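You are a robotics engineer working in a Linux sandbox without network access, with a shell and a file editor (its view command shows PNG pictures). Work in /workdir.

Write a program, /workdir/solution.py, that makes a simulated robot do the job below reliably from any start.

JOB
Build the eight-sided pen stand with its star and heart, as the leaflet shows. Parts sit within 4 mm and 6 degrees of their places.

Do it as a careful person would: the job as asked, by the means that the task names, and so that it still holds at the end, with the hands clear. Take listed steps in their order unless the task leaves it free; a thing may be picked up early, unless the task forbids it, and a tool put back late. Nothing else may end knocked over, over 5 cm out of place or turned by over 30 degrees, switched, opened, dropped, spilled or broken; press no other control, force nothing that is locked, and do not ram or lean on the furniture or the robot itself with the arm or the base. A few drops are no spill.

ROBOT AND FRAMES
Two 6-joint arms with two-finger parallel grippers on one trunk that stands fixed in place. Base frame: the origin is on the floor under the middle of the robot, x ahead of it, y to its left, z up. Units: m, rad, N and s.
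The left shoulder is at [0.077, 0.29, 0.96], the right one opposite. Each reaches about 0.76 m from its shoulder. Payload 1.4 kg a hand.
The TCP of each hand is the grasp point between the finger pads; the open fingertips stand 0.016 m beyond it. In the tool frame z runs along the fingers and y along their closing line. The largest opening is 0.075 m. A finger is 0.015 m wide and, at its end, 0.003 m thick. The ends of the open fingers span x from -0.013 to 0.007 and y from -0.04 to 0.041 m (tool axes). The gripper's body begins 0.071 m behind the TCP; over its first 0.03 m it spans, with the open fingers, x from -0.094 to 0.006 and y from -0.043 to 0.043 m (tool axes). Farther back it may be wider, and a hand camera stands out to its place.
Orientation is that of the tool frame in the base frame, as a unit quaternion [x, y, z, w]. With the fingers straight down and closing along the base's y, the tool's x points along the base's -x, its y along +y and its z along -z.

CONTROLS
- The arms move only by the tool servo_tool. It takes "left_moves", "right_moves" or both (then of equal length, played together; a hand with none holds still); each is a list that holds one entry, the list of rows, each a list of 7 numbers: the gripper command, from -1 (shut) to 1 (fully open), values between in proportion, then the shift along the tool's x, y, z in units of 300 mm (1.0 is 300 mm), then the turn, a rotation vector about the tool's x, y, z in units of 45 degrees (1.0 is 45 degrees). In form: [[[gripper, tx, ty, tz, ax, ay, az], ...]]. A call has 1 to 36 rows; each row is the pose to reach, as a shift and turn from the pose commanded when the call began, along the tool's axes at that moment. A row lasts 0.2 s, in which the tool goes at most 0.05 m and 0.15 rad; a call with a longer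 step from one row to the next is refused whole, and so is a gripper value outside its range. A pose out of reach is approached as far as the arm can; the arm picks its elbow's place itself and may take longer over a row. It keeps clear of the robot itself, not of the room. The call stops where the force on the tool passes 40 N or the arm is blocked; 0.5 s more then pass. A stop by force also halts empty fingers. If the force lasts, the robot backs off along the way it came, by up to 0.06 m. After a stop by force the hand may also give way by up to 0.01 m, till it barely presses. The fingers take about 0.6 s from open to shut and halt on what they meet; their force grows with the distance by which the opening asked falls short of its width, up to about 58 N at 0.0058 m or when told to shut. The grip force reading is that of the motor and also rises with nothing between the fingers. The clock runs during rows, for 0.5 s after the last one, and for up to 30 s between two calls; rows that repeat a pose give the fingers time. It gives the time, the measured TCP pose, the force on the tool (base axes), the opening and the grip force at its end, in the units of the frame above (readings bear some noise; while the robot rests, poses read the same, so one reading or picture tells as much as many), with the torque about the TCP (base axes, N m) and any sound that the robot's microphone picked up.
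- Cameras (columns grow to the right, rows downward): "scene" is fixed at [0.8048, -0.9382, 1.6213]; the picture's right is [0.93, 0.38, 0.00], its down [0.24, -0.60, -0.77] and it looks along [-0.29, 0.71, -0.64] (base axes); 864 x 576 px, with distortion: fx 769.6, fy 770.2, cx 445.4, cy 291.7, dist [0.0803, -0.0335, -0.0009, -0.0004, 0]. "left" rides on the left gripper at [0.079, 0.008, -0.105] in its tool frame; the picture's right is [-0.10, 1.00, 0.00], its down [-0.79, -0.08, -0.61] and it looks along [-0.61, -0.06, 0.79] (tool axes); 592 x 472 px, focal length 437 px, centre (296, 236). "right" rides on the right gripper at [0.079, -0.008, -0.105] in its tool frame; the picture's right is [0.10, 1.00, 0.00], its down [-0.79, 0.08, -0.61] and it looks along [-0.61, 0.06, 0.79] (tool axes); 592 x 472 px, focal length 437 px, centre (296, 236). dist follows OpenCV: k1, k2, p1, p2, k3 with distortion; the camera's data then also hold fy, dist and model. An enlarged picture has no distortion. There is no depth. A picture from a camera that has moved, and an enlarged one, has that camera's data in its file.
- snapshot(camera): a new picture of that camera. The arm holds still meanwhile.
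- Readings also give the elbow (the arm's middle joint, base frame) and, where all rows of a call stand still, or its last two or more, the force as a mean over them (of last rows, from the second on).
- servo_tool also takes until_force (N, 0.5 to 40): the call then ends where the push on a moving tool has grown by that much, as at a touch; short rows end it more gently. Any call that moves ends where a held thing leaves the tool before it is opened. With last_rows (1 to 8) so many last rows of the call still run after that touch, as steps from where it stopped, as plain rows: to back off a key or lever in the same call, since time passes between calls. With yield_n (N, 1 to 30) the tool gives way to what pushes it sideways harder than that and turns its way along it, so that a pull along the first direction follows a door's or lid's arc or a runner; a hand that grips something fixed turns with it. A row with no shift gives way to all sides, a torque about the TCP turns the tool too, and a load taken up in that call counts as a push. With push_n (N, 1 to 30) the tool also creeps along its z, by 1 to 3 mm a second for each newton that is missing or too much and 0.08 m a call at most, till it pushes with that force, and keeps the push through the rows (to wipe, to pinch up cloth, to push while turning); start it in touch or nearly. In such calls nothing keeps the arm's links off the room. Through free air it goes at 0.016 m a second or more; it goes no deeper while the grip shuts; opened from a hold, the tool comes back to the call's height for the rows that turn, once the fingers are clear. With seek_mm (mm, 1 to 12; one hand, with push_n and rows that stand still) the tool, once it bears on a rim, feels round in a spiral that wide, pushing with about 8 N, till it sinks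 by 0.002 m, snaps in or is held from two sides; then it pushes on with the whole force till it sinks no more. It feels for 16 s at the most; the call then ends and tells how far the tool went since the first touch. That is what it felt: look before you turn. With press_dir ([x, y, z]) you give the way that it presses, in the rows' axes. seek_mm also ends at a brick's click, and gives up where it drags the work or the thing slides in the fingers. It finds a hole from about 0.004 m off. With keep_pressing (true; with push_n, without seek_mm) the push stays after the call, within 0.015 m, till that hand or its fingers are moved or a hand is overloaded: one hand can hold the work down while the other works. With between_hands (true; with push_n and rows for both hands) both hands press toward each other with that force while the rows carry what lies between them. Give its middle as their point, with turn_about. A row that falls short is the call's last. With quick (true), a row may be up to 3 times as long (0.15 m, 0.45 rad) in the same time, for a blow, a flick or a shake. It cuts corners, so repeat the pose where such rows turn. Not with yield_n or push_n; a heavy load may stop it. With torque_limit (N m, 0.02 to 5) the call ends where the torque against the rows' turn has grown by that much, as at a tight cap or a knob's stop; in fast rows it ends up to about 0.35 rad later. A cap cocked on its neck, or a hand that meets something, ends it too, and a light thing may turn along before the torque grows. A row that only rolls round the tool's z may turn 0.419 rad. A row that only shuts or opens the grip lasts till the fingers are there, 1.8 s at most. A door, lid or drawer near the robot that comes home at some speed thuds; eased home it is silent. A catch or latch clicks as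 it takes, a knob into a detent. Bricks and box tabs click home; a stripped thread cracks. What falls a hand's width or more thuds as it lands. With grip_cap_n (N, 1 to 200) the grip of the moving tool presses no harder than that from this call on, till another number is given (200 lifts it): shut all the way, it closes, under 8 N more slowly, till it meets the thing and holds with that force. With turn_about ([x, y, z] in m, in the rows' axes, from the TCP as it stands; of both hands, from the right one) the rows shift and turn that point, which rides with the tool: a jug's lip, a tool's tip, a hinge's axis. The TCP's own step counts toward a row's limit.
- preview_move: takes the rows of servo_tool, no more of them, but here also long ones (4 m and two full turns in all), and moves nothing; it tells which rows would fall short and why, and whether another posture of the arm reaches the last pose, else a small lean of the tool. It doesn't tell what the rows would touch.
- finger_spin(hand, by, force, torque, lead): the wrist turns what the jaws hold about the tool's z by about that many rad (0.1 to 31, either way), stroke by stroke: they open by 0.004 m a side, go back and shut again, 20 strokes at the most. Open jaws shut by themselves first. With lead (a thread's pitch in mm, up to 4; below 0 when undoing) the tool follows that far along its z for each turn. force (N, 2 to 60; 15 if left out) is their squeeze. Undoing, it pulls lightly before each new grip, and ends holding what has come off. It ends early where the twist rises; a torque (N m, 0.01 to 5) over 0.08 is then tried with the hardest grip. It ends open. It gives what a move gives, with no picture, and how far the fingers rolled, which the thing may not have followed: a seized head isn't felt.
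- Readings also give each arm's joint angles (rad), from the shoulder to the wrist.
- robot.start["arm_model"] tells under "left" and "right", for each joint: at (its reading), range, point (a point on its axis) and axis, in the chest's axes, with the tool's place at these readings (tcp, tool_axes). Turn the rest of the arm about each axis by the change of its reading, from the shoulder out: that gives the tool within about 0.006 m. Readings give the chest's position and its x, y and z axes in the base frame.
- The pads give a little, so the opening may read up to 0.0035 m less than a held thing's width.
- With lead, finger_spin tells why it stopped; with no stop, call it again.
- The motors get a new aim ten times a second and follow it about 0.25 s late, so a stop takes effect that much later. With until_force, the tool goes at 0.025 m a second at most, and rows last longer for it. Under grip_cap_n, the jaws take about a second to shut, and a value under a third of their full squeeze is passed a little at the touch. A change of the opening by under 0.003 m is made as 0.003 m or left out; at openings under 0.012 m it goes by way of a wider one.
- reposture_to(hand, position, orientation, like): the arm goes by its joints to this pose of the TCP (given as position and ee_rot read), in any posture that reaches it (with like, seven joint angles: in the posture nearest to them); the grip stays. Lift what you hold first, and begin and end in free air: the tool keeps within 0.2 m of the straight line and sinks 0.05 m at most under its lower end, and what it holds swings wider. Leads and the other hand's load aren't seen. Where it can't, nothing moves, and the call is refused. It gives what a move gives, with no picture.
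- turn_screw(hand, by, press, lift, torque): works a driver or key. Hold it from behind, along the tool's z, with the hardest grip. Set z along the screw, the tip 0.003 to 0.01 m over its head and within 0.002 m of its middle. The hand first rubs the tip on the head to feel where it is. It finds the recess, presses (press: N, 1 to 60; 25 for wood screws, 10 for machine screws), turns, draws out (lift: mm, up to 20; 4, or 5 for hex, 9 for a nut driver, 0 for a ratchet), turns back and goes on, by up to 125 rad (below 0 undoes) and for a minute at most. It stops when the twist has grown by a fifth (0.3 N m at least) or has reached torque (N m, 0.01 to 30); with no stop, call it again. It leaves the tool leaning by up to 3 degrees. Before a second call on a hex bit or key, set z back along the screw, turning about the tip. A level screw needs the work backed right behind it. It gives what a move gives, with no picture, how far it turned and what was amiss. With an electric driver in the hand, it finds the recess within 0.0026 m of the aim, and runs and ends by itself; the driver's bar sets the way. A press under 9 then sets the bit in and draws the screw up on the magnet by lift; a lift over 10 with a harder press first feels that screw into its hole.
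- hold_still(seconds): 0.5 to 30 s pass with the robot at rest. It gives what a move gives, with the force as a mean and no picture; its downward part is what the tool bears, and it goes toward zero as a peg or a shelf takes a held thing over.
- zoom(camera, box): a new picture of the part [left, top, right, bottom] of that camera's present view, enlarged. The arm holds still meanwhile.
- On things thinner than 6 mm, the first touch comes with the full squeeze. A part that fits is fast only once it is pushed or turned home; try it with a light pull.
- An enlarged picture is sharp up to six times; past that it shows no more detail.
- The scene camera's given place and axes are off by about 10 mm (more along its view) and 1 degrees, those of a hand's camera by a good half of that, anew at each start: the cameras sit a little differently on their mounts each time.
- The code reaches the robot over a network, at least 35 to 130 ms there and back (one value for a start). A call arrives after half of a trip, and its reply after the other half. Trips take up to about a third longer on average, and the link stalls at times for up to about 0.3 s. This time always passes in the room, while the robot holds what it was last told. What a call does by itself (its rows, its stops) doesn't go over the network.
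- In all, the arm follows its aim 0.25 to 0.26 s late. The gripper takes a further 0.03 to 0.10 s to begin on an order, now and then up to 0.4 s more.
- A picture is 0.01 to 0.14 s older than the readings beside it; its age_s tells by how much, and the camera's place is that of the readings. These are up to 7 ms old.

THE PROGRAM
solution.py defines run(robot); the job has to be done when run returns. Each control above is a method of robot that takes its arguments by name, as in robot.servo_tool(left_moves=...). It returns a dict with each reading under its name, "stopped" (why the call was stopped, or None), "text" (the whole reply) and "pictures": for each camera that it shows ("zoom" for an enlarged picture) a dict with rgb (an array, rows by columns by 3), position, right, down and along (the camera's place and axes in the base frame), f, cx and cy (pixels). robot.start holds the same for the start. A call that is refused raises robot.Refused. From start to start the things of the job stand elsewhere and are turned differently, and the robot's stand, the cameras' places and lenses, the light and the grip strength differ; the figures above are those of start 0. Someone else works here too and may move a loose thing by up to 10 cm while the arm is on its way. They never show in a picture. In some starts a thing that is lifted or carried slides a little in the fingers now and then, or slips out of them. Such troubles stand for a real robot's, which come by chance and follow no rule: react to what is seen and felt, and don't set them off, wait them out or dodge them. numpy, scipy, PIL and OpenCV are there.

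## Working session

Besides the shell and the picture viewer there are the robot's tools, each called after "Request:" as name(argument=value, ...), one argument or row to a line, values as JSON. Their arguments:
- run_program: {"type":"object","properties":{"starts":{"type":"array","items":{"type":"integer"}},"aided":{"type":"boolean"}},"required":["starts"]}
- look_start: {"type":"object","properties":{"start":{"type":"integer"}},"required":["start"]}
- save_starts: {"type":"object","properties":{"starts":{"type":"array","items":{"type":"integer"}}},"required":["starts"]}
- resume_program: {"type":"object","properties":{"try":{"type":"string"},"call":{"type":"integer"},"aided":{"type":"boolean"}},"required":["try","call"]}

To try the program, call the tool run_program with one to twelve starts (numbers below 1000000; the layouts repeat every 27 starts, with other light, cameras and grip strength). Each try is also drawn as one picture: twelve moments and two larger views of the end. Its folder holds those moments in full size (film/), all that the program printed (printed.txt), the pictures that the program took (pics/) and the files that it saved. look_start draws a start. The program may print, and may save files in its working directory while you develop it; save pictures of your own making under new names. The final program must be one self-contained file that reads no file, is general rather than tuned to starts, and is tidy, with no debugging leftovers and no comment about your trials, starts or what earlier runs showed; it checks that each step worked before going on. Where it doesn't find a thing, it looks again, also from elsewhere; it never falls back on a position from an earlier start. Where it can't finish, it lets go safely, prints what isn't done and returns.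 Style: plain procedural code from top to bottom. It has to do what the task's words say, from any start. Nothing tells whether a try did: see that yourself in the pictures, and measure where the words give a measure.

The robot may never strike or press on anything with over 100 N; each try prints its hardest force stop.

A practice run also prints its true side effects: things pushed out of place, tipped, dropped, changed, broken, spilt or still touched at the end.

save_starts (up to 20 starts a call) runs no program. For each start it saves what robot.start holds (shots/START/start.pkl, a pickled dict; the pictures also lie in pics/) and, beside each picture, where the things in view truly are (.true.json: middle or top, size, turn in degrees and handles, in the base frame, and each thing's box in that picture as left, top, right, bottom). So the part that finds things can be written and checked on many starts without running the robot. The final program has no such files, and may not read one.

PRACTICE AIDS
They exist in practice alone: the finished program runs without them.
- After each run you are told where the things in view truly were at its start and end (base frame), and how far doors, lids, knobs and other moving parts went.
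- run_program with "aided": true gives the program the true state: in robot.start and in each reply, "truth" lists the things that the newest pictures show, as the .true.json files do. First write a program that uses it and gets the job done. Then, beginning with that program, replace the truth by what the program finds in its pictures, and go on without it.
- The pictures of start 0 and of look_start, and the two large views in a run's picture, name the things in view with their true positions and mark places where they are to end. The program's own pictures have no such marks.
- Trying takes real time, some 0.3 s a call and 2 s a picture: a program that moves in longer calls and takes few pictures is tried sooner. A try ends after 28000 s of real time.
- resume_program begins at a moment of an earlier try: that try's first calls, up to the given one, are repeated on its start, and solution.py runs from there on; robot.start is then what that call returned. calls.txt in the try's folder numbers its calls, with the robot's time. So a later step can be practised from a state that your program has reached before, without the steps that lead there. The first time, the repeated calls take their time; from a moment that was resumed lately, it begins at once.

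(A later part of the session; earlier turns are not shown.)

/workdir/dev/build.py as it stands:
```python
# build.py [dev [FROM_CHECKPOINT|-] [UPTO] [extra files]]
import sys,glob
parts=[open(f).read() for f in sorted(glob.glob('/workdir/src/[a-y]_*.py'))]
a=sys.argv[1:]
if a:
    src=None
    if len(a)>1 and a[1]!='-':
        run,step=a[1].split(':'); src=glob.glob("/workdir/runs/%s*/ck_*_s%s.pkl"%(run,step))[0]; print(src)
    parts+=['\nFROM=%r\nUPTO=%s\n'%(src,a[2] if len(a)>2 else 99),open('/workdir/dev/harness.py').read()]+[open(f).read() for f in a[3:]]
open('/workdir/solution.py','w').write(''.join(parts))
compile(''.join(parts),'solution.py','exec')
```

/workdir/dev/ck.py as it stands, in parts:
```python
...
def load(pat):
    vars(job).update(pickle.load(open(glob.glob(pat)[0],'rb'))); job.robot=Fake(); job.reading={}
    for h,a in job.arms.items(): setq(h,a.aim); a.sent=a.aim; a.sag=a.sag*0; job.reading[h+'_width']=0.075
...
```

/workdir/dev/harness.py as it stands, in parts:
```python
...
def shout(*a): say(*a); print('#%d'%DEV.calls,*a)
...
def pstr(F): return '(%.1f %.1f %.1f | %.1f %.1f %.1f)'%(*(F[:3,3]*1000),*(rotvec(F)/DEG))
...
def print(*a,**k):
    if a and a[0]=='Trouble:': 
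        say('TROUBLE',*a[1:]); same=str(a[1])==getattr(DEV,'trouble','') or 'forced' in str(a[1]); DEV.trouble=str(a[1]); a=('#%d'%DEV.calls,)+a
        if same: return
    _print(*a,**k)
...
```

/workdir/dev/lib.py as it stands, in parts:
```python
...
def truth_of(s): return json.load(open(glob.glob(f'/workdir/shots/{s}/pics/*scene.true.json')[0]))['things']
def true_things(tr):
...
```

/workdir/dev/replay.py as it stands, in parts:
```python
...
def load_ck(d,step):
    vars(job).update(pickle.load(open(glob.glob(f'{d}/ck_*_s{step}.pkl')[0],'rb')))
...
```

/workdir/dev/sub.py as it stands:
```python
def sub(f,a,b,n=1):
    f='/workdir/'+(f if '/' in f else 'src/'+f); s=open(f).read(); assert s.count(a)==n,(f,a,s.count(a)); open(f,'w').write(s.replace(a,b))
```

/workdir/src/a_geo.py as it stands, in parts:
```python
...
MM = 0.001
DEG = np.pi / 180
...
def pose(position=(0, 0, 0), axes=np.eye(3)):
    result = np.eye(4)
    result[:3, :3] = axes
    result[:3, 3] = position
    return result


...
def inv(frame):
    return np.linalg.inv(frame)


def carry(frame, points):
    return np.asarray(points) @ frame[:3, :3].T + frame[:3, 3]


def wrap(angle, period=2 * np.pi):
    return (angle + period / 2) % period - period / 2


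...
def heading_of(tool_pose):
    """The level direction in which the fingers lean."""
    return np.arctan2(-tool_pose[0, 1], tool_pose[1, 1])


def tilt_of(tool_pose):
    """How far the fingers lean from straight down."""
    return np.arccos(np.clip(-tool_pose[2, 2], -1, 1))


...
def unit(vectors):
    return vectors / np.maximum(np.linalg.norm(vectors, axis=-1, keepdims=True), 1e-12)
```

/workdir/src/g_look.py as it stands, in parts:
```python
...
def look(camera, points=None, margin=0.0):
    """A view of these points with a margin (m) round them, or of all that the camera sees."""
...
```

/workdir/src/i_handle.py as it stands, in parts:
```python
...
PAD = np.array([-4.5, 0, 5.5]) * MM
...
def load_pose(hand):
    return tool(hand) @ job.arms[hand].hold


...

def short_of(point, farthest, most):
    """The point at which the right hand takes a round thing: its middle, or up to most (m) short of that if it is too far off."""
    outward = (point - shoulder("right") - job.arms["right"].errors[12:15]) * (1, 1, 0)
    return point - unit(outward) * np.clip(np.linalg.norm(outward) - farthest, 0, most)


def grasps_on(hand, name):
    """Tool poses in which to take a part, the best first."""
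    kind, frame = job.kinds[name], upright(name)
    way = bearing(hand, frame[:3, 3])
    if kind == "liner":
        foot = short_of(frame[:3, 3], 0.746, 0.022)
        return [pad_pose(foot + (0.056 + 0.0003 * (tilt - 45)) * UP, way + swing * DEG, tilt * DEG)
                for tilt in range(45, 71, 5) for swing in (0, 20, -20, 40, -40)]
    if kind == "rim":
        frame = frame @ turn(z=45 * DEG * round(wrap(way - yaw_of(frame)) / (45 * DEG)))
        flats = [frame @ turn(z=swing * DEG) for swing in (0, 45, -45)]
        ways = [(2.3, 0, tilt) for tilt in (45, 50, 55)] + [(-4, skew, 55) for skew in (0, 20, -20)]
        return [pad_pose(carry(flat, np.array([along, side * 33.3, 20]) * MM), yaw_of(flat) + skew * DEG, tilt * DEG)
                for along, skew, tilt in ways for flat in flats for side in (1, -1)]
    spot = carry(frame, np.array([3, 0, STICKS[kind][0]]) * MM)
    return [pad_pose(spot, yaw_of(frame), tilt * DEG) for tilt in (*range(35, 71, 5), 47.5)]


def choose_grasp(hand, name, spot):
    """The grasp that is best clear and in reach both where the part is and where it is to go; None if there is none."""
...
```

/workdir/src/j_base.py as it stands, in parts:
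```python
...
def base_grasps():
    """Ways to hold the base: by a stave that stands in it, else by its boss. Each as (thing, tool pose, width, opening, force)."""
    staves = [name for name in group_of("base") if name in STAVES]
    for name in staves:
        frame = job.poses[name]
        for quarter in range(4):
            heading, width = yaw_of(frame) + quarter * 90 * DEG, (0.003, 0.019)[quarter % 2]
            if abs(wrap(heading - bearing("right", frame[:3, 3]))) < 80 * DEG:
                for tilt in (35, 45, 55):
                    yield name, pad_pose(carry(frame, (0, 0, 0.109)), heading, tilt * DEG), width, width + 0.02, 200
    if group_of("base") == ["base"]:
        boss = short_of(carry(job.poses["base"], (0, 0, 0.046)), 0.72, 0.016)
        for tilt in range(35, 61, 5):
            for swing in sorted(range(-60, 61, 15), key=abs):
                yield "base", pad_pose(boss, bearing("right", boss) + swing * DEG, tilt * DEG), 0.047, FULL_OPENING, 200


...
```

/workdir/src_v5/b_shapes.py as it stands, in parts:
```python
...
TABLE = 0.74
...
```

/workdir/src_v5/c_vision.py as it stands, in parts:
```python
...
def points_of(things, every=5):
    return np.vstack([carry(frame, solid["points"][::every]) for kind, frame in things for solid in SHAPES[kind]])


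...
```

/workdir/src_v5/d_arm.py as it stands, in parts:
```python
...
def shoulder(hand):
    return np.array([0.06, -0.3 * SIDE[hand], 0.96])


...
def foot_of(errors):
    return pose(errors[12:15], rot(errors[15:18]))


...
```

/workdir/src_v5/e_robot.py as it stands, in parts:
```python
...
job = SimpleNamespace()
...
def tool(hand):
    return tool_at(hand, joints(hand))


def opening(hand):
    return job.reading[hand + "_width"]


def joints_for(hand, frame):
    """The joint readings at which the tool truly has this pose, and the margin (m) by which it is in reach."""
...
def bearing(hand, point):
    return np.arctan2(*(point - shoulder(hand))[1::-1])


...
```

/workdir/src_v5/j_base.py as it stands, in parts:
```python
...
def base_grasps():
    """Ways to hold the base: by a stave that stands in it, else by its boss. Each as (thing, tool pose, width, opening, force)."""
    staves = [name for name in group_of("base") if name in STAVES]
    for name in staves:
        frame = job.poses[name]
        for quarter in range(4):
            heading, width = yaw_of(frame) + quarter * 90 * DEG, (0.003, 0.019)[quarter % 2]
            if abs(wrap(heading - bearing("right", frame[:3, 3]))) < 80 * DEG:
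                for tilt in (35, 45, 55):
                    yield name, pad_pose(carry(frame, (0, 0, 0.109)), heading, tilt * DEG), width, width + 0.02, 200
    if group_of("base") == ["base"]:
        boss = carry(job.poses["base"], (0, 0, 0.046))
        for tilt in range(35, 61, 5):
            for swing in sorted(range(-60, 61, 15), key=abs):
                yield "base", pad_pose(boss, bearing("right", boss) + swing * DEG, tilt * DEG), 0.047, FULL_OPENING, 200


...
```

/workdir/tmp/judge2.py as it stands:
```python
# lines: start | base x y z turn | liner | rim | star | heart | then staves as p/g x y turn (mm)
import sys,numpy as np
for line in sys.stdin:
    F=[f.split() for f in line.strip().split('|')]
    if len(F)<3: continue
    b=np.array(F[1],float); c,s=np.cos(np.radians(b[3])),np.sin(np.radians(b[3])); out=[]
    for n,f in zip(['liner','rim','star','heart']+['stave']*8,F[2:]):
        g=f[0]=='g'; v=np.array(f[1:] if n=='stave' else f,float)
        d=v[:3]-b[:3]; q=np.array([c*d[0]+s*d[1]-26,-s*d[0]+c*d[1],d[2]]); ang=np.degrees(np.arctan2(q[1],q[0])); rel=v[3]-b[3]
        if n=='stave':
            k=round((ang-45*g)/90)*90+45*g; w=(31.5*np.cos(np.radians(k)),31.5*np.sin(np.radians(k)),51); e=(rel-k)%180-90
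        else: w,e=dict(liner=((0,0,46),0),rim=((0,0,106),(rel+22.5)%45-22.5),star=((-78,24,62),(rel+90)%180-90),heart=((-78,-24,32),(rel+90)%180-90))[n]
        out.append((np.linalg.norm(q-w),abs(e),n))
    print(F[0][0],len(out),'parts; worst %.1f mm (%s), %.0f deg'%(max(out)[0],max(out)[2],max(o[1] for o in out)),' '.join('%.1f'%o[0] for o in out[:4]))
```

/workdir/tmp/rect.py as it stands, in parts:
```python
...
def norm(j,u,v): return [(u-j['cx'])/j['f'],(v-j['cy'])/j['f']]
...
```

Request:
run_program(
  starts=[47,31,7,22],
)

```text
start 47: the program ran to its end; ended at 415 s after 210 calls; force stops 0; side effects: none; picture: runs/078_start47/film.png
truly, at the start (base frame, m): pen stand base middle [0.641, -0.149, 0.76], turned 122.0 degrees; card liner middle [0.78, -0.065, 0.776], turned -35.0 degrees; eight-sided rim middle [0.537, 0.017, 0.749], turned -92.0 degrees; card star middle [0.464, 0.203, 0.814], turned -46.0 degrees; card heart middle [0.505, 0.159, 0.784], turned -46.0 degrees; plain stave middle [0.331, 0.07, 0.803], turned -46.0 degrees; green stave middle [0.364, 0.102, 0.803], turned -46.0 degrees; plain stave middle [0.402, 0.063, 0.803], turned -46.0 degrees; green stave middle [0.369, 0.031, 0.803], turned -46.0 degrees; plain stave middle [0.435, 0.095, 0.803], turned -46.0 degrees; green stave middle [0.397, 0.134, 0.803], turned -46.0 degrees; plain stave middle [0.43, 0.166, 0.803], turned -46.0 degrees; green stave middle [0.468, 0.127, 0.803], turned -46.0 degrees; stave holder middle [0.414, 0.113, 0.75], turned -46.0 degrees; pen stand leaflet middle [0.734, 0.182, 0.873], turned -45.0 degrees
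truly, at the end (base frame, m): pen stand base middle [0.528, -0.015, 0.76], turned 141.0 degrees; card liner middle [0.809, -0.061, 0.776], turned -44.0 degrees; eight-sided rim middle [0.523, -0.176, 0.749], turned -139.0 degrees; card star middle [0.464, 0.203, 0.814], turned -46.0 degrees; card heart middle [0.505, 0.159, 0.784], turned -46.0 degrees; plain stave middle [0.331, 0.07, 0.803], turned -46.0 degrees; green stave middle [0.364, 0.102, 0.803], turned -46.0 degrees; plain stave middle [0.402, 0.063, 0.803], turned -46.0 degrees; green stave middle [0.369, 0.031, 0.803], turned -46.0 degrees; plain stave middle [0.435, 0.095, 0.803], turned -46.0 degrees; green stave middle [0.397, 0.134, 0.803], turned -46.0 degrees; plain stave middle [0.43, 0.166, 0.803], turned -46.0 degrees; green stave middle [0.468, 0.127, 0.803], turned -46.0 degrees; stave holder middle [0.414, 0.113, 0.75], turned -46.0 degrees
#64 Trouble: the right hand missed the base part
#94 STOP stopped in row 1 (right hand): the held thing left the tool; the commanded pose is now the measured one
#94 Trouble: the right arm was stopped: stopped in row 1 (right hand): the held thing left the tool; the commanded pose is now the measured one
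#110 Trouble: the right hand missed the base part
#142 SHORT base 0.0464 (-0.4 7.9 -1.7 | -1.2 0.3 1.6)
#172 Trouble: the right hand missed the liner part
#194 Trouble: there is no place in reach for the liner
#209 GAVE UP put on the liner
#210 FINAL 
#210 end 319s

start 31: the program ran to its end; ended at 366 s after 195 calls; force stops 0; side effects: none; picture: runs/078_start31/film.png
truly, at the start (base frame, m): pen stand base middle [0.642, -0.039, 0.76], turned -132.0 degrees; card liner middle [0.778, -0.102, 0.776], turned -32.0 degrees; eight-sided rim middle [0.672, -0.201, 0.749], turned -4.0 degrees; card star middle [0.539, 0.214, 0.814], turned -45.0 degrees; card heart middle [0.58, 0.171, 0.784], turned -45.0 degrees; plain stave middle [0.408, 0.077, 0.803], turned -45.0 degrees; green stave middle [0.44, 0.11, 0.803], turned -45.0 degrees; plain stave middle [0.479, 0.072, 0.803], turned -45.0 degrees; green stave middle [0.447, 0.039, 0.803], turned -45.0 degrees; plain stave middle [0.511, 0.105, 0.803], turned -45.0 degrees; green stave middle [0.473, 0.143, 0.803], turned -45.0 degrees; plain stave middle [0.505, 0.176, 0.803], turned -45.0 degrees; green stave middle [0.543, 0.138, 0.803], turned -45.0 degrees; stave holder middle [0.49, 0.122, 0.75], turned -45.0 degrees
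truly, at the end (base frame, m): pen stand base middle [0.594, -0.006, 0.76], turned 154.0 degrees; card liner middle [0.825, -0.09, 0.776], turned -31.0 degrees; eight-sided rim middle [0.672, -0.201, 0.749], turned -4.0 degrees; card star middle [0.539, 0.214, 0.814], turned -45.0 degrees; card heart middle [0.58, 0.171, 0.784], turned -45.0 degrees; plain stave middle [0.408, 0.077, 0.803], turned -45.0 degrees; green stave middle [0.44, 0.11, 0.803], turned -45.0 degrees; plain stave middle [0.479, 0.072, 0.803], turned -45.0 degrees; green stave middle [0.447, 0.039, 0.803], turned -45.0 degrees; plain stave middle [0.511, 0.105, 0.803], turned -45.0 degrees; green stave middle [0.473, 0.143, 0.803], turned -45.0 degrees; plain stave middle [0.505, 0.176, 0.803], turned -45.0 degrees; green stave middle [0.543, 0.138, 0.803], turned -45.0 degrees; stave holder middle [0.49, 0.122, 0.75], turned -45.0 degrees
#45 Trouble: the right hand missed the base part
#108 SHORT base 0.0462 (-1.3 -4.6 1.1 | 0.8 0.0 -1.3)
#109 STOP stopped in row 20 (right hand): the held thing left the tool; the commanded pose is now the measured one
#109 Trouble: the right arm was stopped: stopped in row 20 (right hand): the held thing left the tool; the commanded pose is now the measured one
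#145 STOP stopped in row 1 (right hand): the held thing left the tool; the commanded pose is now the measured one
#145 Trouble: the right arm was stopped: stopped in row 1 (right hand): the held thing left the tool; the commanded pose is now the measured one
#160 STOP stopped in row 1 (right hand): the held thing left the tool; the commanded pose is now the measured one
#175 Trouble: the right hand missed the liner part
#182 Trouble: there is no place in reach for the liner
#194 GAVE UP put on the liner
#195 FINAL 
#195 end 271s

start 7: the program ran to its end; ended at 250 s after 159 calls; force stops 0; side effects: none; picture: runs/078_start7/film.png
truly, at the start (base frame, m): pen stand base middle [0.517, -0.011, 0.76], turned -145.0 degrees; card liner middle [0.762, -0.132, 0.776], turned 11.0 degrees; eight-sided rim middle [0.626, -0.208, 0.749], turned 92.0 degrees; card star middle [0.456, 0.212, 0.814], turned -40.0 degrees; card heart middle [0.501, 0.173, 0.784], turned -40.0 degrees; plain stave middle [0.338, 0.065, 0.803], turned -40.0 degrees; green stave middle [0.367, 0.1, 0.803], turned -40.0 degrees; plain stave middle [0.408, 0.066, 0.803], turned -40.0 degrees; green stave middle [0.379, 0.03, 0.803], turned -40.0 degrees; plain stave middle [0.438, 0.101, 0.803], turned -40.0 degrees; green stave middle [0.396, 0.136, 0.803], turned -40.0 degrees; plain stave middle [0.425, 0.171, 0.803], turned -40.0 degrees; green stave middle [0.467, 0.137, 0.803], turned -40.0 degrees; stave holder middle [0.415, 0.116, 0.75], turned -40.0 degrees; pen stand leaflet middle [0.727, 0.164, 0.873], turned -48.0 degrees
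truly, at the end (base frame, m): pen stand base middle [0.522, -0.008, 0.76], turned 144.0 degrees; card liner middle [0.762, -0.132, 0.776], turned 11.0 degrees; eight-sided rim middle [0.626, -0.208, 0.749], turned 92.0 degrees; card star middle [0.457, 0.219, 0.814], turned -42.0 degrees; card heart middle [0.498, 0.176, 0.784], turned -42.0 degrees; plain stave middle [0.331, 0.078, 0.803], turned -42.0 degrees; green stave middle [0.362, 0.112, 0.803], turned -42.0 degrees; plain stave middle [0.402, 0.075, 0.803], turned -42.0 degrees; green stave middle [0.371, 0.041, 0.803], turned -42.0 degrees; plain stave middle [0.433, 0.109, 0.803], turned -42.0 degrees; green stave middle [0.393, 0.145, 0.803], turned -42.0 degrees; plain stave middle [0.424, 0.179, 0.803], turned -42.0 degrees; green stave middle [0.464, 0.143, 0.803], turned -42.0 degrees; stave holder middle [0.41, 0.124, 0.75], turned -42.0 degrees; pen stand leaflet middle [0.727, 0.164, 0.873], turned -48.0 degrees
#48 Trouble: the right hand missed the base part
#79 STOP stopped in row 4 (right hand): the held thing left the tool; the commanded pose is now the measured one
#79 Trouble: the right arm was stopped: stopped in row 4 (right hand): the held thing left the tool; the commanded pose is now the measured one
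#95 Trouble: the right hand missed the base part
#112 SHORT base 0.0432 (-0.9 -6.3 -2.3 | 1.1 -0.5 -0.8)
#113 STOP stopped in row 4 (right hand): the held thing left the tool; the commanded pose is now the measured one
#113 Trouble: the right arm was stopped: stopped in row 4 (right hand): the held thing left the tool; the commanded pose is now the measured one
#137 Trouble: there is no place in reach for the liner
#158 GAVE UP put on the liner
#159 FINAL 
#159 end 217s

start 22: the program ran to its end; ended at 369 s after 176 calls; force stops 0; side effects: none; picture: runs/078_start22/film.png
truly, at the start (base frame, m): pen stand base middle [0.627, -0.002, 0.76], turned -147.0 degrees; card liner middle [0.7, -0.202, 0.776], turned 149.0 degrees; eight-sided rim middle [0.492, -0.115, 0.749], turned 84.0 degrees; card star middle [0.501, 0.127, 0.814], turned -43.0 degrees; card heart middle [0.544, 0.085, 0.784], turned -43.0 degrees; plain stave middle [0.374, -0.013, 0.803], turned -43.0 degrees; green stave middle [0.406, 0.021, 0.803], turned -43.0 degrees; plain stave middle [0.445, -0.016, 0.803], turned -43.0 degrees; green stave middle [0.414, -0.05, 0.803], turned -43.0 degrees; plain stave middle [0.477, 0.017, 0.803], turned -43.0 degrees; green stave middle [0.437, 0.054, 0.803], turned -43.0 degrees; plain stave middle [0.469, 0.088, 0.803], turned -43.0 degrees; green stave middle [0.508, 0.051, 0.803], turned -43.0 degrees; stave holder middle [0.455, 0.034, 0.75], turned -43.0 degrees
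truly, at the end (base frame, m): pen stand base middle [0.627, -0.002, 0.76], turned -147.0 degrees; card liner middle [0.799, -0.175, 0.776], turned 156.0 degrees; eight-sided rim middle [0.492, -0.115, 0.749], turned 84.0 degrees; card star middle [0.501, 0.127, 0.814], turned -43.0 degrees; card heart middle [0.544, 0.085, 0.784], turned -43.0 degrees; plain stave middle [0.374, -0.013, 0.803], turned -43.0 degrees; green stave middle [0.406, 0.021, 0.803], turned -43.0 degrees; plain stave middle [0.445, -0.016, 0.803], turned -43.0 degrees; green stave middle [0.414, -0.05, 0.803], turned -43.0 degrees; plain stave middle [0.477, 0.017, 0.803], turned -43.0 degrees; green stave middle [0.437, 0.054, 0.803], turned -43.0 degrees; plain stave middle [0.469, 0.088, 0.803], turned -43.0 degrees; green stave middle [0.508, 0.051, 0.803], turned -43.0 degrees; stave holder middle [0.455, 0.034, 0.75], turned -43.0 degrees
#49 Trouble: the right hand missed the liner part
#171 GAVE UP bring the base into reach
#176 FINAL 
#176 end 269s
```

```bash
cd /workdir; for s in 47 31 7 22; do echo "== $s"; grep -n "pinch\|STOP\|SHORT" runs/078_start$s/log.txt | cut -c1-130 | head -24; done; grep -n -A8 "pinch liner" runs/078_start22/log.txt | head -40 | cut -c1-130
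```

```text
== 47
29:#46   pinch rim  tilt 45 off 5 width 0.0133 (1.2 0.8 1.8 | -0.0 -0.4 -0.1)
36:#64   pinch base STUCK tilt 60 off -15 width 0.0 (-6.5 4.3 0.1 | -0.0 -1.1 0.2)
47:#79   pinch base STUCK tilt 60 off -30 width 0.0 (0.5 4.0 -2.3 | -0.7 -0.3 -0.1)
58:#94 STOP stopped in row 1 (right hand): the held thing left the tool; the commanded pose is now the measured one
59:#94   pinch base STUCK tilt 60 off -45 width 0.0 (-1.5 6.7 -5.5 | -0.6 -1.0 0.5)
70:#110   pinch base STUCK tilt 60 off -30 width 0.0 (-3.7 7.2 -2.7 | -0.2 -0.8 0.1)
81:#125   pinch base STUCK tilt 60 off -45 width 0.0 (0.8 7.6 -6.2 | -0.9 -0.7 0.3)
92:#142   pinch base  tilt 60 off -61 width 0.0464 (-0.4 7.9 -1.7 | -1.2 0.3 1.6)
93:#142 SHORT base 0.0464 (-0.4 7.9 -1.7 | -1.2 0.3 1.6)
100:#155   pinch base  tilt 35 off 0 width 0.0473 (0.4 0.9 1.2 | -0.1 -0.1 0.1)
110:#172   pinch liner STUCK tilt 70 off 0 width 0.0 (-6.0 -2.5 0.6 | 0.1 -0.9 0.0)
119:#187   pinch liner STUCK tilt 70 off 0 width 0.0 (1.5 2.1 1.2 | -0.1 -0.3 -0.2)
== 31
28:#45   pinch base STUCK tilt 60 off 61 width 0.0 (1.5 -4.1 -5.5 | 0.7 -0.5 -0.1)
39:#61   pinch base STUCK tilt 60 off 45 width 0.0 (0.2 -6.2 -2.7 | 1.0 -0.4 -0.3)
50:#77   pinch base STUCK tilt 60 off 61 width 0.0 (0.9 -5.3 -5.7 | 1.0 -0.2 -0.2)
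61:#92   pinch base STUCK tilt 60 off 45 width 0.0 (-6.9 -5.0 -3.1 | -0.3 -1.6 -1.2)
72:#108   pinch base  tilt 60 off 61 width 0.0462 (-1.3 -4.6 1.1 | 0.8 0.0 -1.3)
73:#108 SHORT base 0.0462 (-1.3 -4.6 1.1 | 0.8 0.0 -1.3)
74:#109 STOP stopped in row 20 (right hand): the held thing left the tool; the commanded pose is now the measured one
88:#128   pinch base  tilt 35 off 0 width 0.0472 (1.6 0.1 -0.0 | 0.1 0.1 0.3)
98:#145 STOP stopped in row 1 (right hand): the held thing left the tool; the commanded pose is now the measured one
99:#145   pinch liner STUCK tilt 70 off 0 width 0.031 (-3.7 -0.9 0.1 | -0.2 -0.5 0.0)
108:#160 STOP stopped in row 1 (right hand): the held thing left the tool; the commanded pose is now the measured one
109:#160   pinch liner STUCK tilt 70 off 0 width 0.0272 (-7.7 1.5 0.9 | -0.3 -1.1 0.2)
118:#175   pinch liner STUCK tilt 70 off 0 width 0.001 (-11.3 -1.1 0.4 | 0.1 -1.7 0.1)
== 7
28:#48   pinch base STUCK tilt 60 off 61 width 0.0 (1.9 -4.5 -6.2 | 0.9 -0.1 -0.4)
39:#64   pinch base STUCK tilt 60 off 46 width 0.0 (1.7 -4.3 -3.3 | 0.7 -0.3 -0.4)
50:#79 STOP stopped in row 4 (right hand): the held thing left the tool; the commanded pose is now the measured one
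51:#79   pinch base STUCK tilt 60 off 61 width 0.0 (0.7 -5.4 -6.7 | 0.9 -0.6 -0.1)
62:#95   pinch base STUCK tilt 60 off 46 width 0.0 (2.7 -8.4 -4.8 | 1.6 0.0 -0.1)
73:#112   pinch base  tilt 60 off 61 width 0.0432 (-0.9 -6.3 -2.3 | 1.1 -0.5 -0.8)
74:#112 SHORT base 0.0432 (-0.9 -6.3 -2.3 | 1.1 -0.5 -0.8)
75:#113 STOP stopped in row 4 (right hand): the held thing left the tool; the commanded pose is now the measured one
86:#129   pinch base  tilt 35 off 30 width 0.047 (-1.2 0.8 -0.0 | -0.3 -0.3 -0.2)
== 22
30:#49   pinch liner STUCK tilt 70 off 0 width 0.0 (-4.7 1.8 1.2 | -0.2 -0.8 -0.2)
41:#65   pinch liner STUCK tilt 70 off 0 width 0.0 (-4.7 -0.4 1.4 | 0.1 -1.0 -0.1)
52:#82   pinch liner STUCK tilt 70 off 0 width 0.0 (-4.3 -0.7 1.6 | -0.1 -0.9 0.1)
63:#100   pinch liner STUCK tilt 70 off 0 width 0.0 (-0.3 -0.7 0.3 | -0.0 -0.3 0.0)
74:#117   pinch liner STUCK tilt 70 off 0 width 0.0 (-4.6 -1.4 1.2 | 0.0 -0.7 0.0)
85:#135   pinch liner STUCK tilt 70 off 0 width 0.0003 (-0.3 -1.3 0.4 | 0.2 -0.3 0.0)
96:#153   pinch liner STUCK tilt 70 off 0 width 0.0 (2.1 0.8 -0.7 | -0.3 -0.2 -0.2)
107:#171   pinch liner STUCK tilt 70 off 0 width 0.0 (2.6 -0.8 0.5 | 0.2 -0.2 0.2)
30:#49   pinch liner STUCK tilt 70 off 0 width 0.0 (-4.7 1.8 1.2 | -0.2 -0.8 -0.2)
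31-#49 TROUBLE the right hand missed the liner part
32-#49 REGROUP
33-#54   refit base True 0.88 (-0.0 0.0 -0.0 | 0.0 -0.0 -0.0)
34-#55   refit liner True 1.00 (14.7 -1.1 -0.0 | 0.0 0.0 -4.2)
35-#56   refit base True 0.88 (0.0 0.0 -0.0 | 0.0 -0.0 0.0)
36-#57   refit liner True 1.00 (0.3 -0.3 -0.0 | 0.0 0.0 -4.1)
37-#58   refit rim True 0.98 (-0.0 -0.0 -0.0 | -0.0 -0.0 0.0)
38-#58 ASIDE liner
--
41:#65   pinch liner STUCK tilt 70 off 0 width 0.0 (-4.7 -0.4 1.4 | 0.1 -1.0 -0.1)
42-#65 TROUBLE the right hand missed the liner part
43-#65 REGROUP
44-#70   refit base True 0.88 (0.0 0.0 -0.0 | 0.0 -0.0 0.0)
45-#71   refit liner True 1.00 (14.9 2.0 0.0 | 0.0 -0.0 7.3)
46-#72   refit base True 0.88 (-0.0 -0.0 -0.0 | 0.0 -0.0 0.0)
47-#73   refit liner True 1.00 (0.1 -0.1 -0.0 | 0.0 0.0 17.3)
48-#74   refit rim True 0.98 (0.0 0.0 -0.0 | -0.0 -0.0 -0.1)
49-#74 ASIDE liner
--
52:#82   pinch liner STUCK tilt 70 off 0 width 0.0 (-4.3 -0.7 1.6 | -0.1 -0.9 0.1)
53-#82 TROUBLE the right hand missed the liner part
54-#82 REGROUP
55-#87   refit base True 0.89 (0.0 0.0 -0.0 | 0.0 -0.0 -0.0)
56-#88   refit liner True 1.00 (14.7 -3.6 0.0 | 0.0 -0.0 -1.4)
57-#89   refit base True 0.88 (-0.0 0.0 -0.0 | 0.0 -0.0 0.0)
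58-#90   refit liner True 1.00 (-0.0 -0.1 -0.0 | 0.0 -0.0 -0.2)
59-#91   refit rim True 0.98 (-0.0 -0.0 -0.0 | -0.0 -0.0 0.0)
60-#91 ASIDE liner
--
63:#100   pinch liner STUCK tilt 70 off 0 width 0.0 (-0.3 -0.7 0.3 | -0.0 -0.3 0.0)
64-#100 TROUBLE the right hand missed the liner part
65-#100 REGROUP
66-#105   refit base True 0.88 (-0.0 -0.0 -0.0 | 0.0 -0.0 -0.0)
67-#106   refit liner True 1.00 (10.9 -6.5 0.0 | 0.0 0.0 14.5)
68-#107   refit base True 0.88 (0.0 0.0 -0.0 | 0.0 -0.0 -0.0)
69-#108   refit liner True 1.00 (0.1 -0.3 -0.0 | 0.0 0.0 0.6)
70-#109   refit rim True 0.98 (0.0 0.0 -0.0 | -0.0 -0.0 -0.0)
71-#109 ASIDE liner
--
```

```bash
cd /workdir && cat > tmp/exp_short.py <<'E'

_so=short_of; FORCED=dict(liner=[19,17,15,13,11,9],base=[12,10,8,6,4])
def short_of(point,farthest,most):
    f=FORCED['liner' if most>0.02 else 'base']
    return _so(point,0,f[0]*MM) if f else _so(point,farthest,most)
_go=grasps_on
def grasps_on(hand,name):
    G=_go(hand,name)
    return G[25:26] if name=='liner' and FORCED['liner'] else G
_bg=base_grasps
def base_grasps():
    return [c for c in _bg() if not FORCED['base'] or (abs(tilt_of(c[1])/DEG-60)<1 and abs(wrap(heading_of(c[1])-bearing('right',c[1][:3,3])))<0.3)]
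_pi=pinch
def pinch(hand,name,grasp,*a):
    f=FORCED.get(name); job.misses.clear()
    try: _pi(hand,name,grasp,*a)
    except Stuck as e:
        if f and 'where' not in str(e): shout('FAIL',name,f.pop(0),pstr(inv(grasp)@tool(hand)))
        job.misses.clear(); raise
    if f: shout('HELD',name,f[0],opening(hand),pstr(inv(grasp)@tool(hand))); f.clear()
_lg=let_go
def let_go(hand,width,place):
    if job.arms[hand].load=='liner': look('scene',points_of([('liner',load_pose(hand))]),0.04)
    _lg(hand,width,place)
E
python3 dev/build.py dev - 3 tmp/exp_short.py
```

```text
(no output)
```

Request:
run_program(
  starts=[0,3,8,14],
)

```text
start 0: the program ran to its end; ended at 162 s after 113 calls; force stops 0; side effects: none; picture: runs/079_start0/film.png
truly, at the start (base frame, m): pen stand base middle [0.555, -0.056, 0.76], turned -142.0 degrees; card liner middle [0.673, -0.108, 0.776], turned -8.0 degrees; eight-sided rim middle [0.658, -0.268, 0.749], turned 27.0 degrees; card star middle [0.468, 0.087, 0.814], turned -58.0 degrees; card heart middle [0.498, 0.035, 0.784], turned -58.0 degrees; plain stave middle [0.309, -0.017, 0.803], turned -58.0 degrees; green stave middle [0.348, 0.008, 0.803], turned -58.0 degrees; plain stave middle [0.377, -0.038, 0.803], turned -58.0 degrees; green stave middle [0.338, -0.062, 0.803], turned -58.0 degrees; plain stave middle [0.416, -0.013, 0.803], turned -58.0 degrees; green stave middle [0.387, 0.033, 0.803], turned -58.0 degrees; plain stave middle [0.426, 0.057, 0.803], turned -58.0 degrees; green stave middle [0.455, 0.011, 0.803], turned -58.0 degrees; stave holder middle [0.399, 0.008, 0.75], turned -58.0 degrees; pen stand leaflet middle [0.712, 0.113, 0.873], turned -43.0 degrees
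truly, at the end (base frame, m): pen stand base middle [0.53, -0.1, 0.76], turned 145.0 degrees; card liner middle [0.673, -0.108, 0.776], turned -8.0 degrees; eight-sided rim middle [0.658, -0.268, 0.749], turned 27.0 degrees; card star middle [0.468, 0.087, 0.814], turned -58.0 degrees; card heart middle [0.498, 0.035, 0.784], turned -58.0 degrees; plain stave middle [0.309, -0.017, 0.803], turned -58.0 degrees; green stave middle [0.348, 0.008, 0.803], turned -58.0 degrees; plain stave middle [0.377, -0.038, 0.803], turned -58.0 degrees; green stave middle [0.338, -0.062, 0.803], turned -58.0 degrees; plain stave middle [0.416, -0.013, 0.803], turned -58.0 degrees; green stave middle [0.387, 0.033, 0.803], turned -58.0 degrees; plain stave middle [0.426, 0.057, 0.803], turned -58.0 degrees; green stave middle [0.455, 0.011, 0.803], turned -58.0 degrees; stave holder middle [0.399, 0.008, 0.75], turned -58.0 degrees; pen stand leaflet middle [0.712, 0.113, 0.873], turned -43.0 degrees
#48 STOP stopped in row 1 (right hand): the held thing left the tool; the commanded pose is now the measured one
#48 FAIL base 12 (-3.2 -1.6 -0.4 | -0.4 -0.7 -0.2)
#48 Trouble: the right arm was stopped: stopped in row 1 (right hand): the held thing left the tool; the commanded pose is now the measured one
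#64 HELD base 10 0.0471 (-2.7 -0.5 1.5 | 0.0 -0.3 -0.1)
#65 STOP stopped in row 12 (right hand): the held thing left the tool; the commanded pose is now the measured one
#65 Trouble: the right arm was stopped: stopped in row 12 (right hand): the held thing left the tool; the commanded pose is now the measured one
#91 Trouble: there is no place in reach for the liner
#112 GAVE UP put on the liner
#113 FINAL 
#113 end 173s

start 3: the program ran to its end; ended at 246 s after 128 calls; force stops 0; side effects: none; picture: runs/079_start3/film.png
truly, at the start (base frame, m): pen stand base middle [0.534, -0.014, 0.76], turned 27.0 degrees; card liner middle [0.685, -0.081, 0.776], turned 29.0 degrees; eight-sided rim middle [0.618, -0.198, 0.749], turned 109.0 degrees; card star middle [0.459, 0.18, 0.814], turned -44.0 degrees; card heart middle [0.501, 0.137, 0.784], turned -44.0 degrees; plain stave middle [0.33, 0.042, 0.803], turned -44.0 degrees; green stave middle [0.362, 0.075, 0.803], turned -44.0 degrees; plain stave middle [0.401, 0.038, 0.803], turned -44.0 degrees; green stave middle [0.369, 0.005, 0.803], turned -44.0 degrees; plain stave middle [0.432, 0.071, 0.803], turned -44.0 degrees; green stave middle [0.394, 0.109, 0.803], turned -44.0 degrees; plain stave middle [0.426, 0.142, 0.803], turned -44.0 degrees; green stave middle [0.464, 0.104, 0.803], turned -44.0 degrees; stave holder middle [0.411, 0.088, 0.75], turned -44.0 degrees; pen stand leaflet middle [0.739, 0.132, 0.873], turned -49.0 degrees
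truly, at the end (base frame, m): pen stand base middle [0.496, -0.029, 0.76], turned 56.0 degrees; card liner middle [0.511, -0.007, 0.806], turned 41.0 degrees; eight-sided rim middle [0.618, -0.198, 0.749], turned 109.0 degrees; card star middle [0.459, 0.18, 0.814], turned -44.0 degrees; card heart middle [0.501, 0.137, 0.784], turned -44.0 degrees; plain stave middle [0.33, 0.042, 0.803], turned -44.0 degrees; green stave middle [0.362, 0.075, 0.803], turned -44.0 degrees; plain stave middle [0.401, 0.038, 0.803], turned -44.0 degrees; green stave middle [0.369, 0.005, 0.803], turned -44.0 degrees; plain stave middle [0.432, 0.071, 0.803], turned -44.0 degrees; green stave middle [0.394, 0.109, 0.803], turned -44.0 degrees; plain stave middle [0.426, 0.142, 0.803], turned -44.0 degrees; green stave middle [0.464, 0.104, 0.803], turned -44.0 degrees; stave holder middle [0.411, 0.088, 0.75], turned -44.0 degrees
#46 STOP stopped in row 4 (right hand): the held thing left the tool; the commanded pose is now the measured one
#46 FAIL base 12 (-2.5 -0.9 -1.4 | -0.0 -0.5 -0.0)
#46 Trouble: the right arm was stopped: stopped in row 4 (right hand): the held thing left the tool; the commanded pose is now the measured one
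#62 HELD base 10 0.0475 (-4.9 -0.3 1.7 | 0.1 -0.9 -0.1)
#92 HELD liner 19 0.0538 (-3.1 0.5 1.0 | -0.2 -0.7 0.1)
#128 FINAL 
#128 end 215s

start 8: the program ran to its end; ended at 237 s after 131 calls; force stops 0; side effects: none; picture: runs/079_start8/film.png
truly, at the start (base frame, m): pen stand base middle [0.579, -0.061, 0.76], turned 48.0 degrees; card liner middle [0.737, -0.282, 0.776], turned -29.0 degrees; eight-sided rim middle [0.697, -0.127, 0.749], turned -52.0 degrees; card star middle [0.455, 0.109, 0.814], turned -44.0 degrees; card heart middle [0.497, 0.067, 0.784], turned -44.0 degrees; plain stave middle [0.326, -0.029, 0.803], turned -44.0 degrees; green stave middle [0.358, 0.004, 0.803], turned -44.0 degrees; plain stave middle [0.397, -0.033, 0.803], turned -44.0 degrees; green stave middle [0.365, -0.067, 0.803], turned -44.0 degrees; plain stave middle [0.429, 0.0, 0.803], turned -44.0 degrees; green stave middle [0.39, 0.037, 0.803], turned -44.0 degrees; plain stave middle [0.422, 0.07, 0.803], turned -44.0 degrees; green stave middle [0.461, 0.033, 0.803], turned -44.0 degrees; stave holder middle [0.408, 0.017, 0.75], turned -44.0 degrees
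truly, at the end (base frame, m): pen stand base middle [0.491, -0.097, 0.76], turned 50.0 degrees; card liner middle [0.508, -0.077, 0.806], turned -6.0 degrees; eight-sided rim middle [0.697, -0.127, 0.749], turned -52.0 degrees; card star middle [0.455, 0.109, 0.814], turned -44.0 degrees; card heart middle [0.497, 0.067, 0.784], turned -44.0 degrees; plain stave middle [0.326, -0.029, 0.803], turned -44.0 degrees; green stave middle [0.358, 0.004, 0.803], turned -44.0 degrees; plain stave middle [0.397, -0.033, 0.803], turned -44.0 degrees; green stave middle [0.365, -0.067, 0.803], turned -44.0 degrees; plain stave middle [0.429, 0.0, 0.803], turned -44.0 degrees; green stave middle [0.39, 0.037, 0.803], turned -44.0 degrees; plain stave middle [0.422, 0.07, 0.803], turned -44.0 degrees; green stave middle [0.461, 0.033, 0.803], turned -44.0 degrees; stave holder middle [0.408, 0.017, 0.75], turned -44.0 degrees
#48 FAIL base 12 (-1.9 2.2 -0.0 | -0.4 -0.4 0.5)
#48 Trouble: the right hand missed the base part
#63 HELD base 10 0.0423 (-3.4 -2.3 0.7 | 0.4 -0.6 -0.4)
#64 STOP stopped in row 4 (right hand): the held thing left the tool; the commanded pose is now the measured one
#64 Trouble: the right arm was stopped: stopped in row 4 (right hand): the held thing left the tool; the commanded pose is now the measured one
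#95 HELD liner 19 0.0492 (-3.2 1.3 1.5 | 0.0 -0.7 -0.1)
#131 FINAL 
#131 end 212s

start 14: the program ran to its end; ended at 257 s after 144 calls; force stops 0; side effects: none; picture: runs/079_start14/film.png
truly, at the start (base frame, m): pen stand base middle [0.595, -0.086, 0.76], turned 99.0 degrees; card liner middle [0.55, -0.28, 0.776], turned 51.0 degrees; eight-sided rim middle [0.689, -0.273, 0.749], turned 88.0 degrees; card star middle [0.485, 0.162, 0.814], turned -36.0 degrees; card heart middle [0.533, 0.125, 0.784], turned -36.0 degrees; plain stave middle [0.376, 0.008, 0.803], turned -36.0 degrees; green stave middle [0.403, 0.046, 0.803], turned -36.0 degrees; plain stave middle [0.447, 0.014, 0.803], turned -36.0 degrees; green stave middle [0.42, -0.024, 0.803], turned -36.0 degrees; plain stave middle [0.474, 0.051, 0.803], turned -36.0 degrees; green stave middle [0.431, 0.083, 0.803], turned -36.0 degrees; plain stave middle [0.458, 0.12, 0.803], turned -36.0 degrees; green stave middle [0.501, 0.088, 0.803], turned -36.0 degrees; stave holder middle [0.451, 0.064, 0.75], turned -36.0 degrees
truly, at the end (base frame, m): pen stand base middle [0.536, -0.064, 0.76], turned 54.0 degrees; card liner middle [0.552, -0.043, 0.806], turned 76.0 degrees; eight-sided rim middle [0.689, -0.273, 0.749], turned 88.0 degrees; card star middle [0.485, 0.162, 0.814], turned -36.0 degrees; card heart middle [0.533, 0.125, 0.784], turned -36.0 degrees; plain stave middle [0.376, 0.008, 0.803], turned -36.0 degrees; green stave middle [0.403, 0.046, 0.803], turned -36.0 degrees; plain stave middle [0.447, 0.014, 0.803], turned -36.0 degrees; green stave middle [0.42, -0.024, 0.803], turned -36.0 degrees; plain stave middle [0.474, 0.051,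 0.803], turned -36.0 degrees; green stave middle [0.431, 0.083, 0.803], turned -36.0 degrees; plain stave middle [0.458, 0.12, 0.803], turned -36.0 degrees; green stave middle [0.501, 0.088, 0.803], turned -36.0 degrees; stave holder middle [0.451, 0.064, 0.75], turned -36.0 degrees
#46 FAIL base 12 (-2.4 -1.1 -0.1 | -0.1 -0.3 0.1)
#46 Trouble: the right hand missed the base part
#61 FAIL base 10 (-2.4 1.1 -0.0 | -0.3 -0.4 -0.1)
#76 HELD base 8 0.0466 (0.7 -0.7 0.0 | 0.1 -0.2 -0.0)
#77 STOP stopped in row 5 (right hand): the held thing left the tool; the commanded pose is now the measured one
#77 Trouble: the right arm was stopped: stopped in row 5 (right hand): the held thing left the tool; the commanded pose is now the measured one
#108 HELD liner 19 0.0526 (-2.7 -0.1 2.4 | 0.3 -0.9 -0.1)
#144 FINAL 
#144 end 229s
```

```bash
cd /workdir && python3 - <<'E'
exec(open('dev/sub.py').read())
sub('i_handle.py','''def short_of(point, farthest, most):
    """The point at which the right hand takes a round thing: its middle, or up to most (m) short of that if it is too far off."""
    outward = (point - shoulder("right") - job.arms["right"].errors[12:15]) * (1, 1, 0)
    return point - unit(outward) * np.clip(np.linalg.norm(outward) - farthest, 0, most)


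def grasps_on(hand, name):
    """Tool poses in which to take a part, the best first."""
''','''def grasps_on(hand, name):
    """Tool poses in which to take a part, the best first. A liner at the end of the reach is taken with the very fingertips."""
''')
sub('i_handle.py','''        foot = short_of(frame[:3, 3], 0.746, 0.022)
''','''        outward = (frame[:3, 3] - carry(foot_of(job.arms[hand].errors), shoulder(hand))) * (1, 1, 0)
        foot = frame[:3, 3] - unit(outward) * np.clip(np.linalg.norm(outward) - 0.746, 0, 0.018)
''')
sub('j_base.py','''        boss = short_of(carry(job.poses["base"], (0, 0, 0.046)), 0.72, 0.016)
''','''        boss = carry(job.poses["base"], (0, 0, 0.046))
''')
E
python3 tmp/limits.py | head -5
cat > tmp/x5.py <<'E'
exec(open('dev/replay.py').read())
np.set_printoptions(precision=1,suppress=True)
job.reading=pickle.load(open('shots/8/start.pkl','rb'))
for d in ('040_start143','045_start170','077_start359','079_start8'):
    load_ck('runs/'+d,2); a=job.arms['right']; T=dict(true_things(truth_of(8)))
    off=job.poses['liner'][:3,3]-T['liner'][:3,3]; job.poses['liner']=pose(np.array([.81,-.245,.74])+off)
    g=grasps_on('right','liner')[25]; sh=carry(foot_of(a.errors),shoulder('right'))
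    print(d,'%.1f'%(1000*np.hypot(*(job.poses['liner'][:3,3]-sh)[:2])),'short %.1f'%(np.linalg.norm((carry(g,PAD)-job.poses['liner'][:3,3])[:2])/MM),'slack %.1f'%(joints_for('right',g)[1]/MM),choose_grasp('right','liner',pose((0.62,-0.25,TABLE))) is not None)
E
python3 tmp/x5.py; python3 dev/dry.py 344 4
```

```text
liner 0 limit 0.767 70.0 0.0
rim 0 limit 0.722 55.00000000000001 -25.00000000000002
rim 11 limit 0.728 55.000000000000014 -13.999999999999995
rim 22 limit 0.725 55.00000000000001 -3.000000000000017
base 0.7250000000000001
040_start143 760.8 short 14.8 slack 6.7 True
045_start170 762.2 short 16.2 slack 6.6 True
077_start359 760.9 short 14.9 slack 6.7 True
079_start8 759.8 short 13.8 slack 6.7 True
344 y-10 ASIDE rim:45/13 ->0.58,0.11 base:35/0|[liner t70 s8 g4] ASIDE [liner t70 s8 g4] [liner t70 s8 g4] line:70/0 ->0.65,-0.11 line:45/0|s1:35/-11|s2:35/-17|s1:45/21e s4:35/-5|s7:35/-26|ASIDE [rim t55 s13 g4] [rim t55 s13 g4] rim:55/34 ->0.64,-0.10 s2:35/-72e s0:35/-5|s3:35/-23|s2:35/66 s5:35/-13|s6:35/-20|rim:45/-22(c8)|star:35/-33|hear:70/-29|| [274, 2515] 10s
4 y-30 base:40/45|ASIDE line:70/0(c8) ->0.59,-0.14 line:45/0|s1:40/-16|s2:40/-22|s2:45/30e s4:40/-12|s7:45/-29|s2:45/-61e s0:40/-11|s3:40/-26|s7:45/-14 s1:35/26 s5:45/-18|s6:45/-24|rim:45/-16|star:35/-35|hear:70/-31|| [261, 2354] 7s
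```

```bash
cd /workdir; python3 dev/build.py && cp solution.py final_v7.py && awk 'length>135' solution.py | wc -l; python3 tmp/judge2.py <<'E'
348|523 -40 760 15|548 -34 806 0|549 -34 866 -75|467 -30 822 14|479 -76 792 14|p 556 -64 811 -165|g 564 -8 811 -30|p 577 -26 811 -75|g 575 -49 811 -120|p 519 -41 811 -75|g 533 -60 811 -30|p 541 -4 811 -166|g 522 -18 811 -120
349|523 -27 760 18|548 -19 806 0|548 -19 866 19|465 -19 822 18|481 -65 792 17|p 557 -49 811 -162|g 562 8 811 -27|p 577 -9 811 -72|g 576 -33 811 -117|p 519 -28 811 -73|g 533 -47 811 -27|p 538 10 811 -162|g 521 -5 811 -118
350|529 -115 760 8|555 -112 806 0|555 -111 866 -82|474 -98 822 8|481 -146 792 7|p 559 -142 811 -172|g 574 -88 811 -37|p 585 -108 811 -82|g 579 -130 811 -127|p 524 -116 811 -82|g 536 -136 811 -37|p 551 -81 811 -172|g 529 -92 811 -127
351|489 -105 760 7|515 -101 806 0|515 -101 866 52|435 -84 822 7|441 -135 792 7|p 545 -98 811 -82|g 535 -77 811 -37|p 519 -131 811 -173|g 540 -121 811 -127|p 511 -70 811 -173|g 496 -126 811 -38|p 485 -105 811 -82|g 491 -82 811 -128
352|513 -28 760 15|538 -21 806 0|539 -20 866 15|457 -18 822 15|470 -65 792 15|p 568 -13 811 -75|g 554 6 811 -30|p 547 -51 811 -164|g 565 -35 811 -119|p 530 9 811 -165|g 523 -48 811 -30|p 509 -29 811 -75|g 512 -6 811 -120
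353|511 -20 760 13|537 -14 806 0|537 -14 866 -32|454 -6 822 13|466 -56 792 13|p 567 -7 811 -76|g 553 12 811 -31|p 544 -45 811 -167|g 563 -31 811 -121|p 529 16 811 -166|g 520 -41 811 -31|p 507 -21 811 -76|g 510 2 811 -122
354|500 -26 760 14|524 -20 806 0|524 -19 866 104|443 -16 822 14|455 -62 792 14|p 533 -50 811 -166|g 540 6 811 -31|p 554 -13 811 -76|g 551 -36 811 -121|p 494 -28 811 -76|g 509 -47 811 -31|p 517 10 811 -166|g 499 -4 811 -121
355|550 -19 760 18|574 -11 806 0|575 -9 866 19|494 -12 822 18|509 -58 792 18|p 603 -1 811 -72|g 589 16 811 -27|p 585 -40 811 -161|g 603 -25 811 -117|p 565 20 811 -162|g 561 -39 811 -27|p 545 -21 811 -72|g 546 4 811 -117
356|509 -124 760 5|535 -121 806 0|535 -122 866 142|454 -105 823 5|459 -153 792 5|p 537 -152 811 -174|g 555 -98 811 -40|p 566 -120 811 -85|g 557 -142 811 -130|p 503 -125 811 -85|g 515 -146 811 -40|p 532 -91 811 -175|g 510 -102 811 -129
357|521 -90 760 7|546 -86 806 0|547 -86 866 52|466 -73 822 7|472 -120 792 6|p 577 -83 811 -83|g 566 -62 811 -38|p 550 -117 811 -173|g 570 -105 811 -128|p 543 -56 811 -173|g 527 -112 811 -38|p 515 -91 811 -83|g 521 -68 811 -128
358|495 -14 760 15|520 -8 806 0|521 -8 866 105|439 -5 822 15|452 -51 792 15|p 549 1 811 -74|g 536 19 811 -29|p 529 -38 811 -164|g 548 -23 811 -119|p 512 22 811 -165|g 505 -35 811 -29|p 490 -16 811 -74|g 494 8 811 -119
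E
```

```text
0
348 12 parts; worst 2.0 mm (stave), 1 deg 0.7 1.1 0.5 0.6
349 12 parts; worst 1.7 mm (star), 1 deg 0.3 0.3 1.7 0.9
350 12 parts; worst 1.8 mm (stave), 1 deg 0.7 0.5 0.5 0.2
351 12 parts; worst 3.6 mm (star), 1 deg 0.9 0.9 3.6 0.7
352 12 parts; worst 2.1 mm (stave), 1 deg 0.3 1.5 0.5 1.1
353 12 parts; worst 2.5 mm (star), 1 deg 0.7 0.7 2.5 1.0
354 12 parts; worst 2.0 mm (stave), 0 deg 1.3 1.4 1.0 0.4
355 12 parts; worst 2.0 mm (rim), 1 deg 0.7 2.0 0.9 1.0
356 12 parts; worst 2.0 mm (stave), 2 deg 0.7 0.3 1.5 0.6
357 12 parts; worst 2.0 mm (stave), 1 deg 1.2 0.9 0.7 0.4
358 12 parts; worst 1.5 mm (stave), 1 deg 0.7 1.1 0.8 1.1
```

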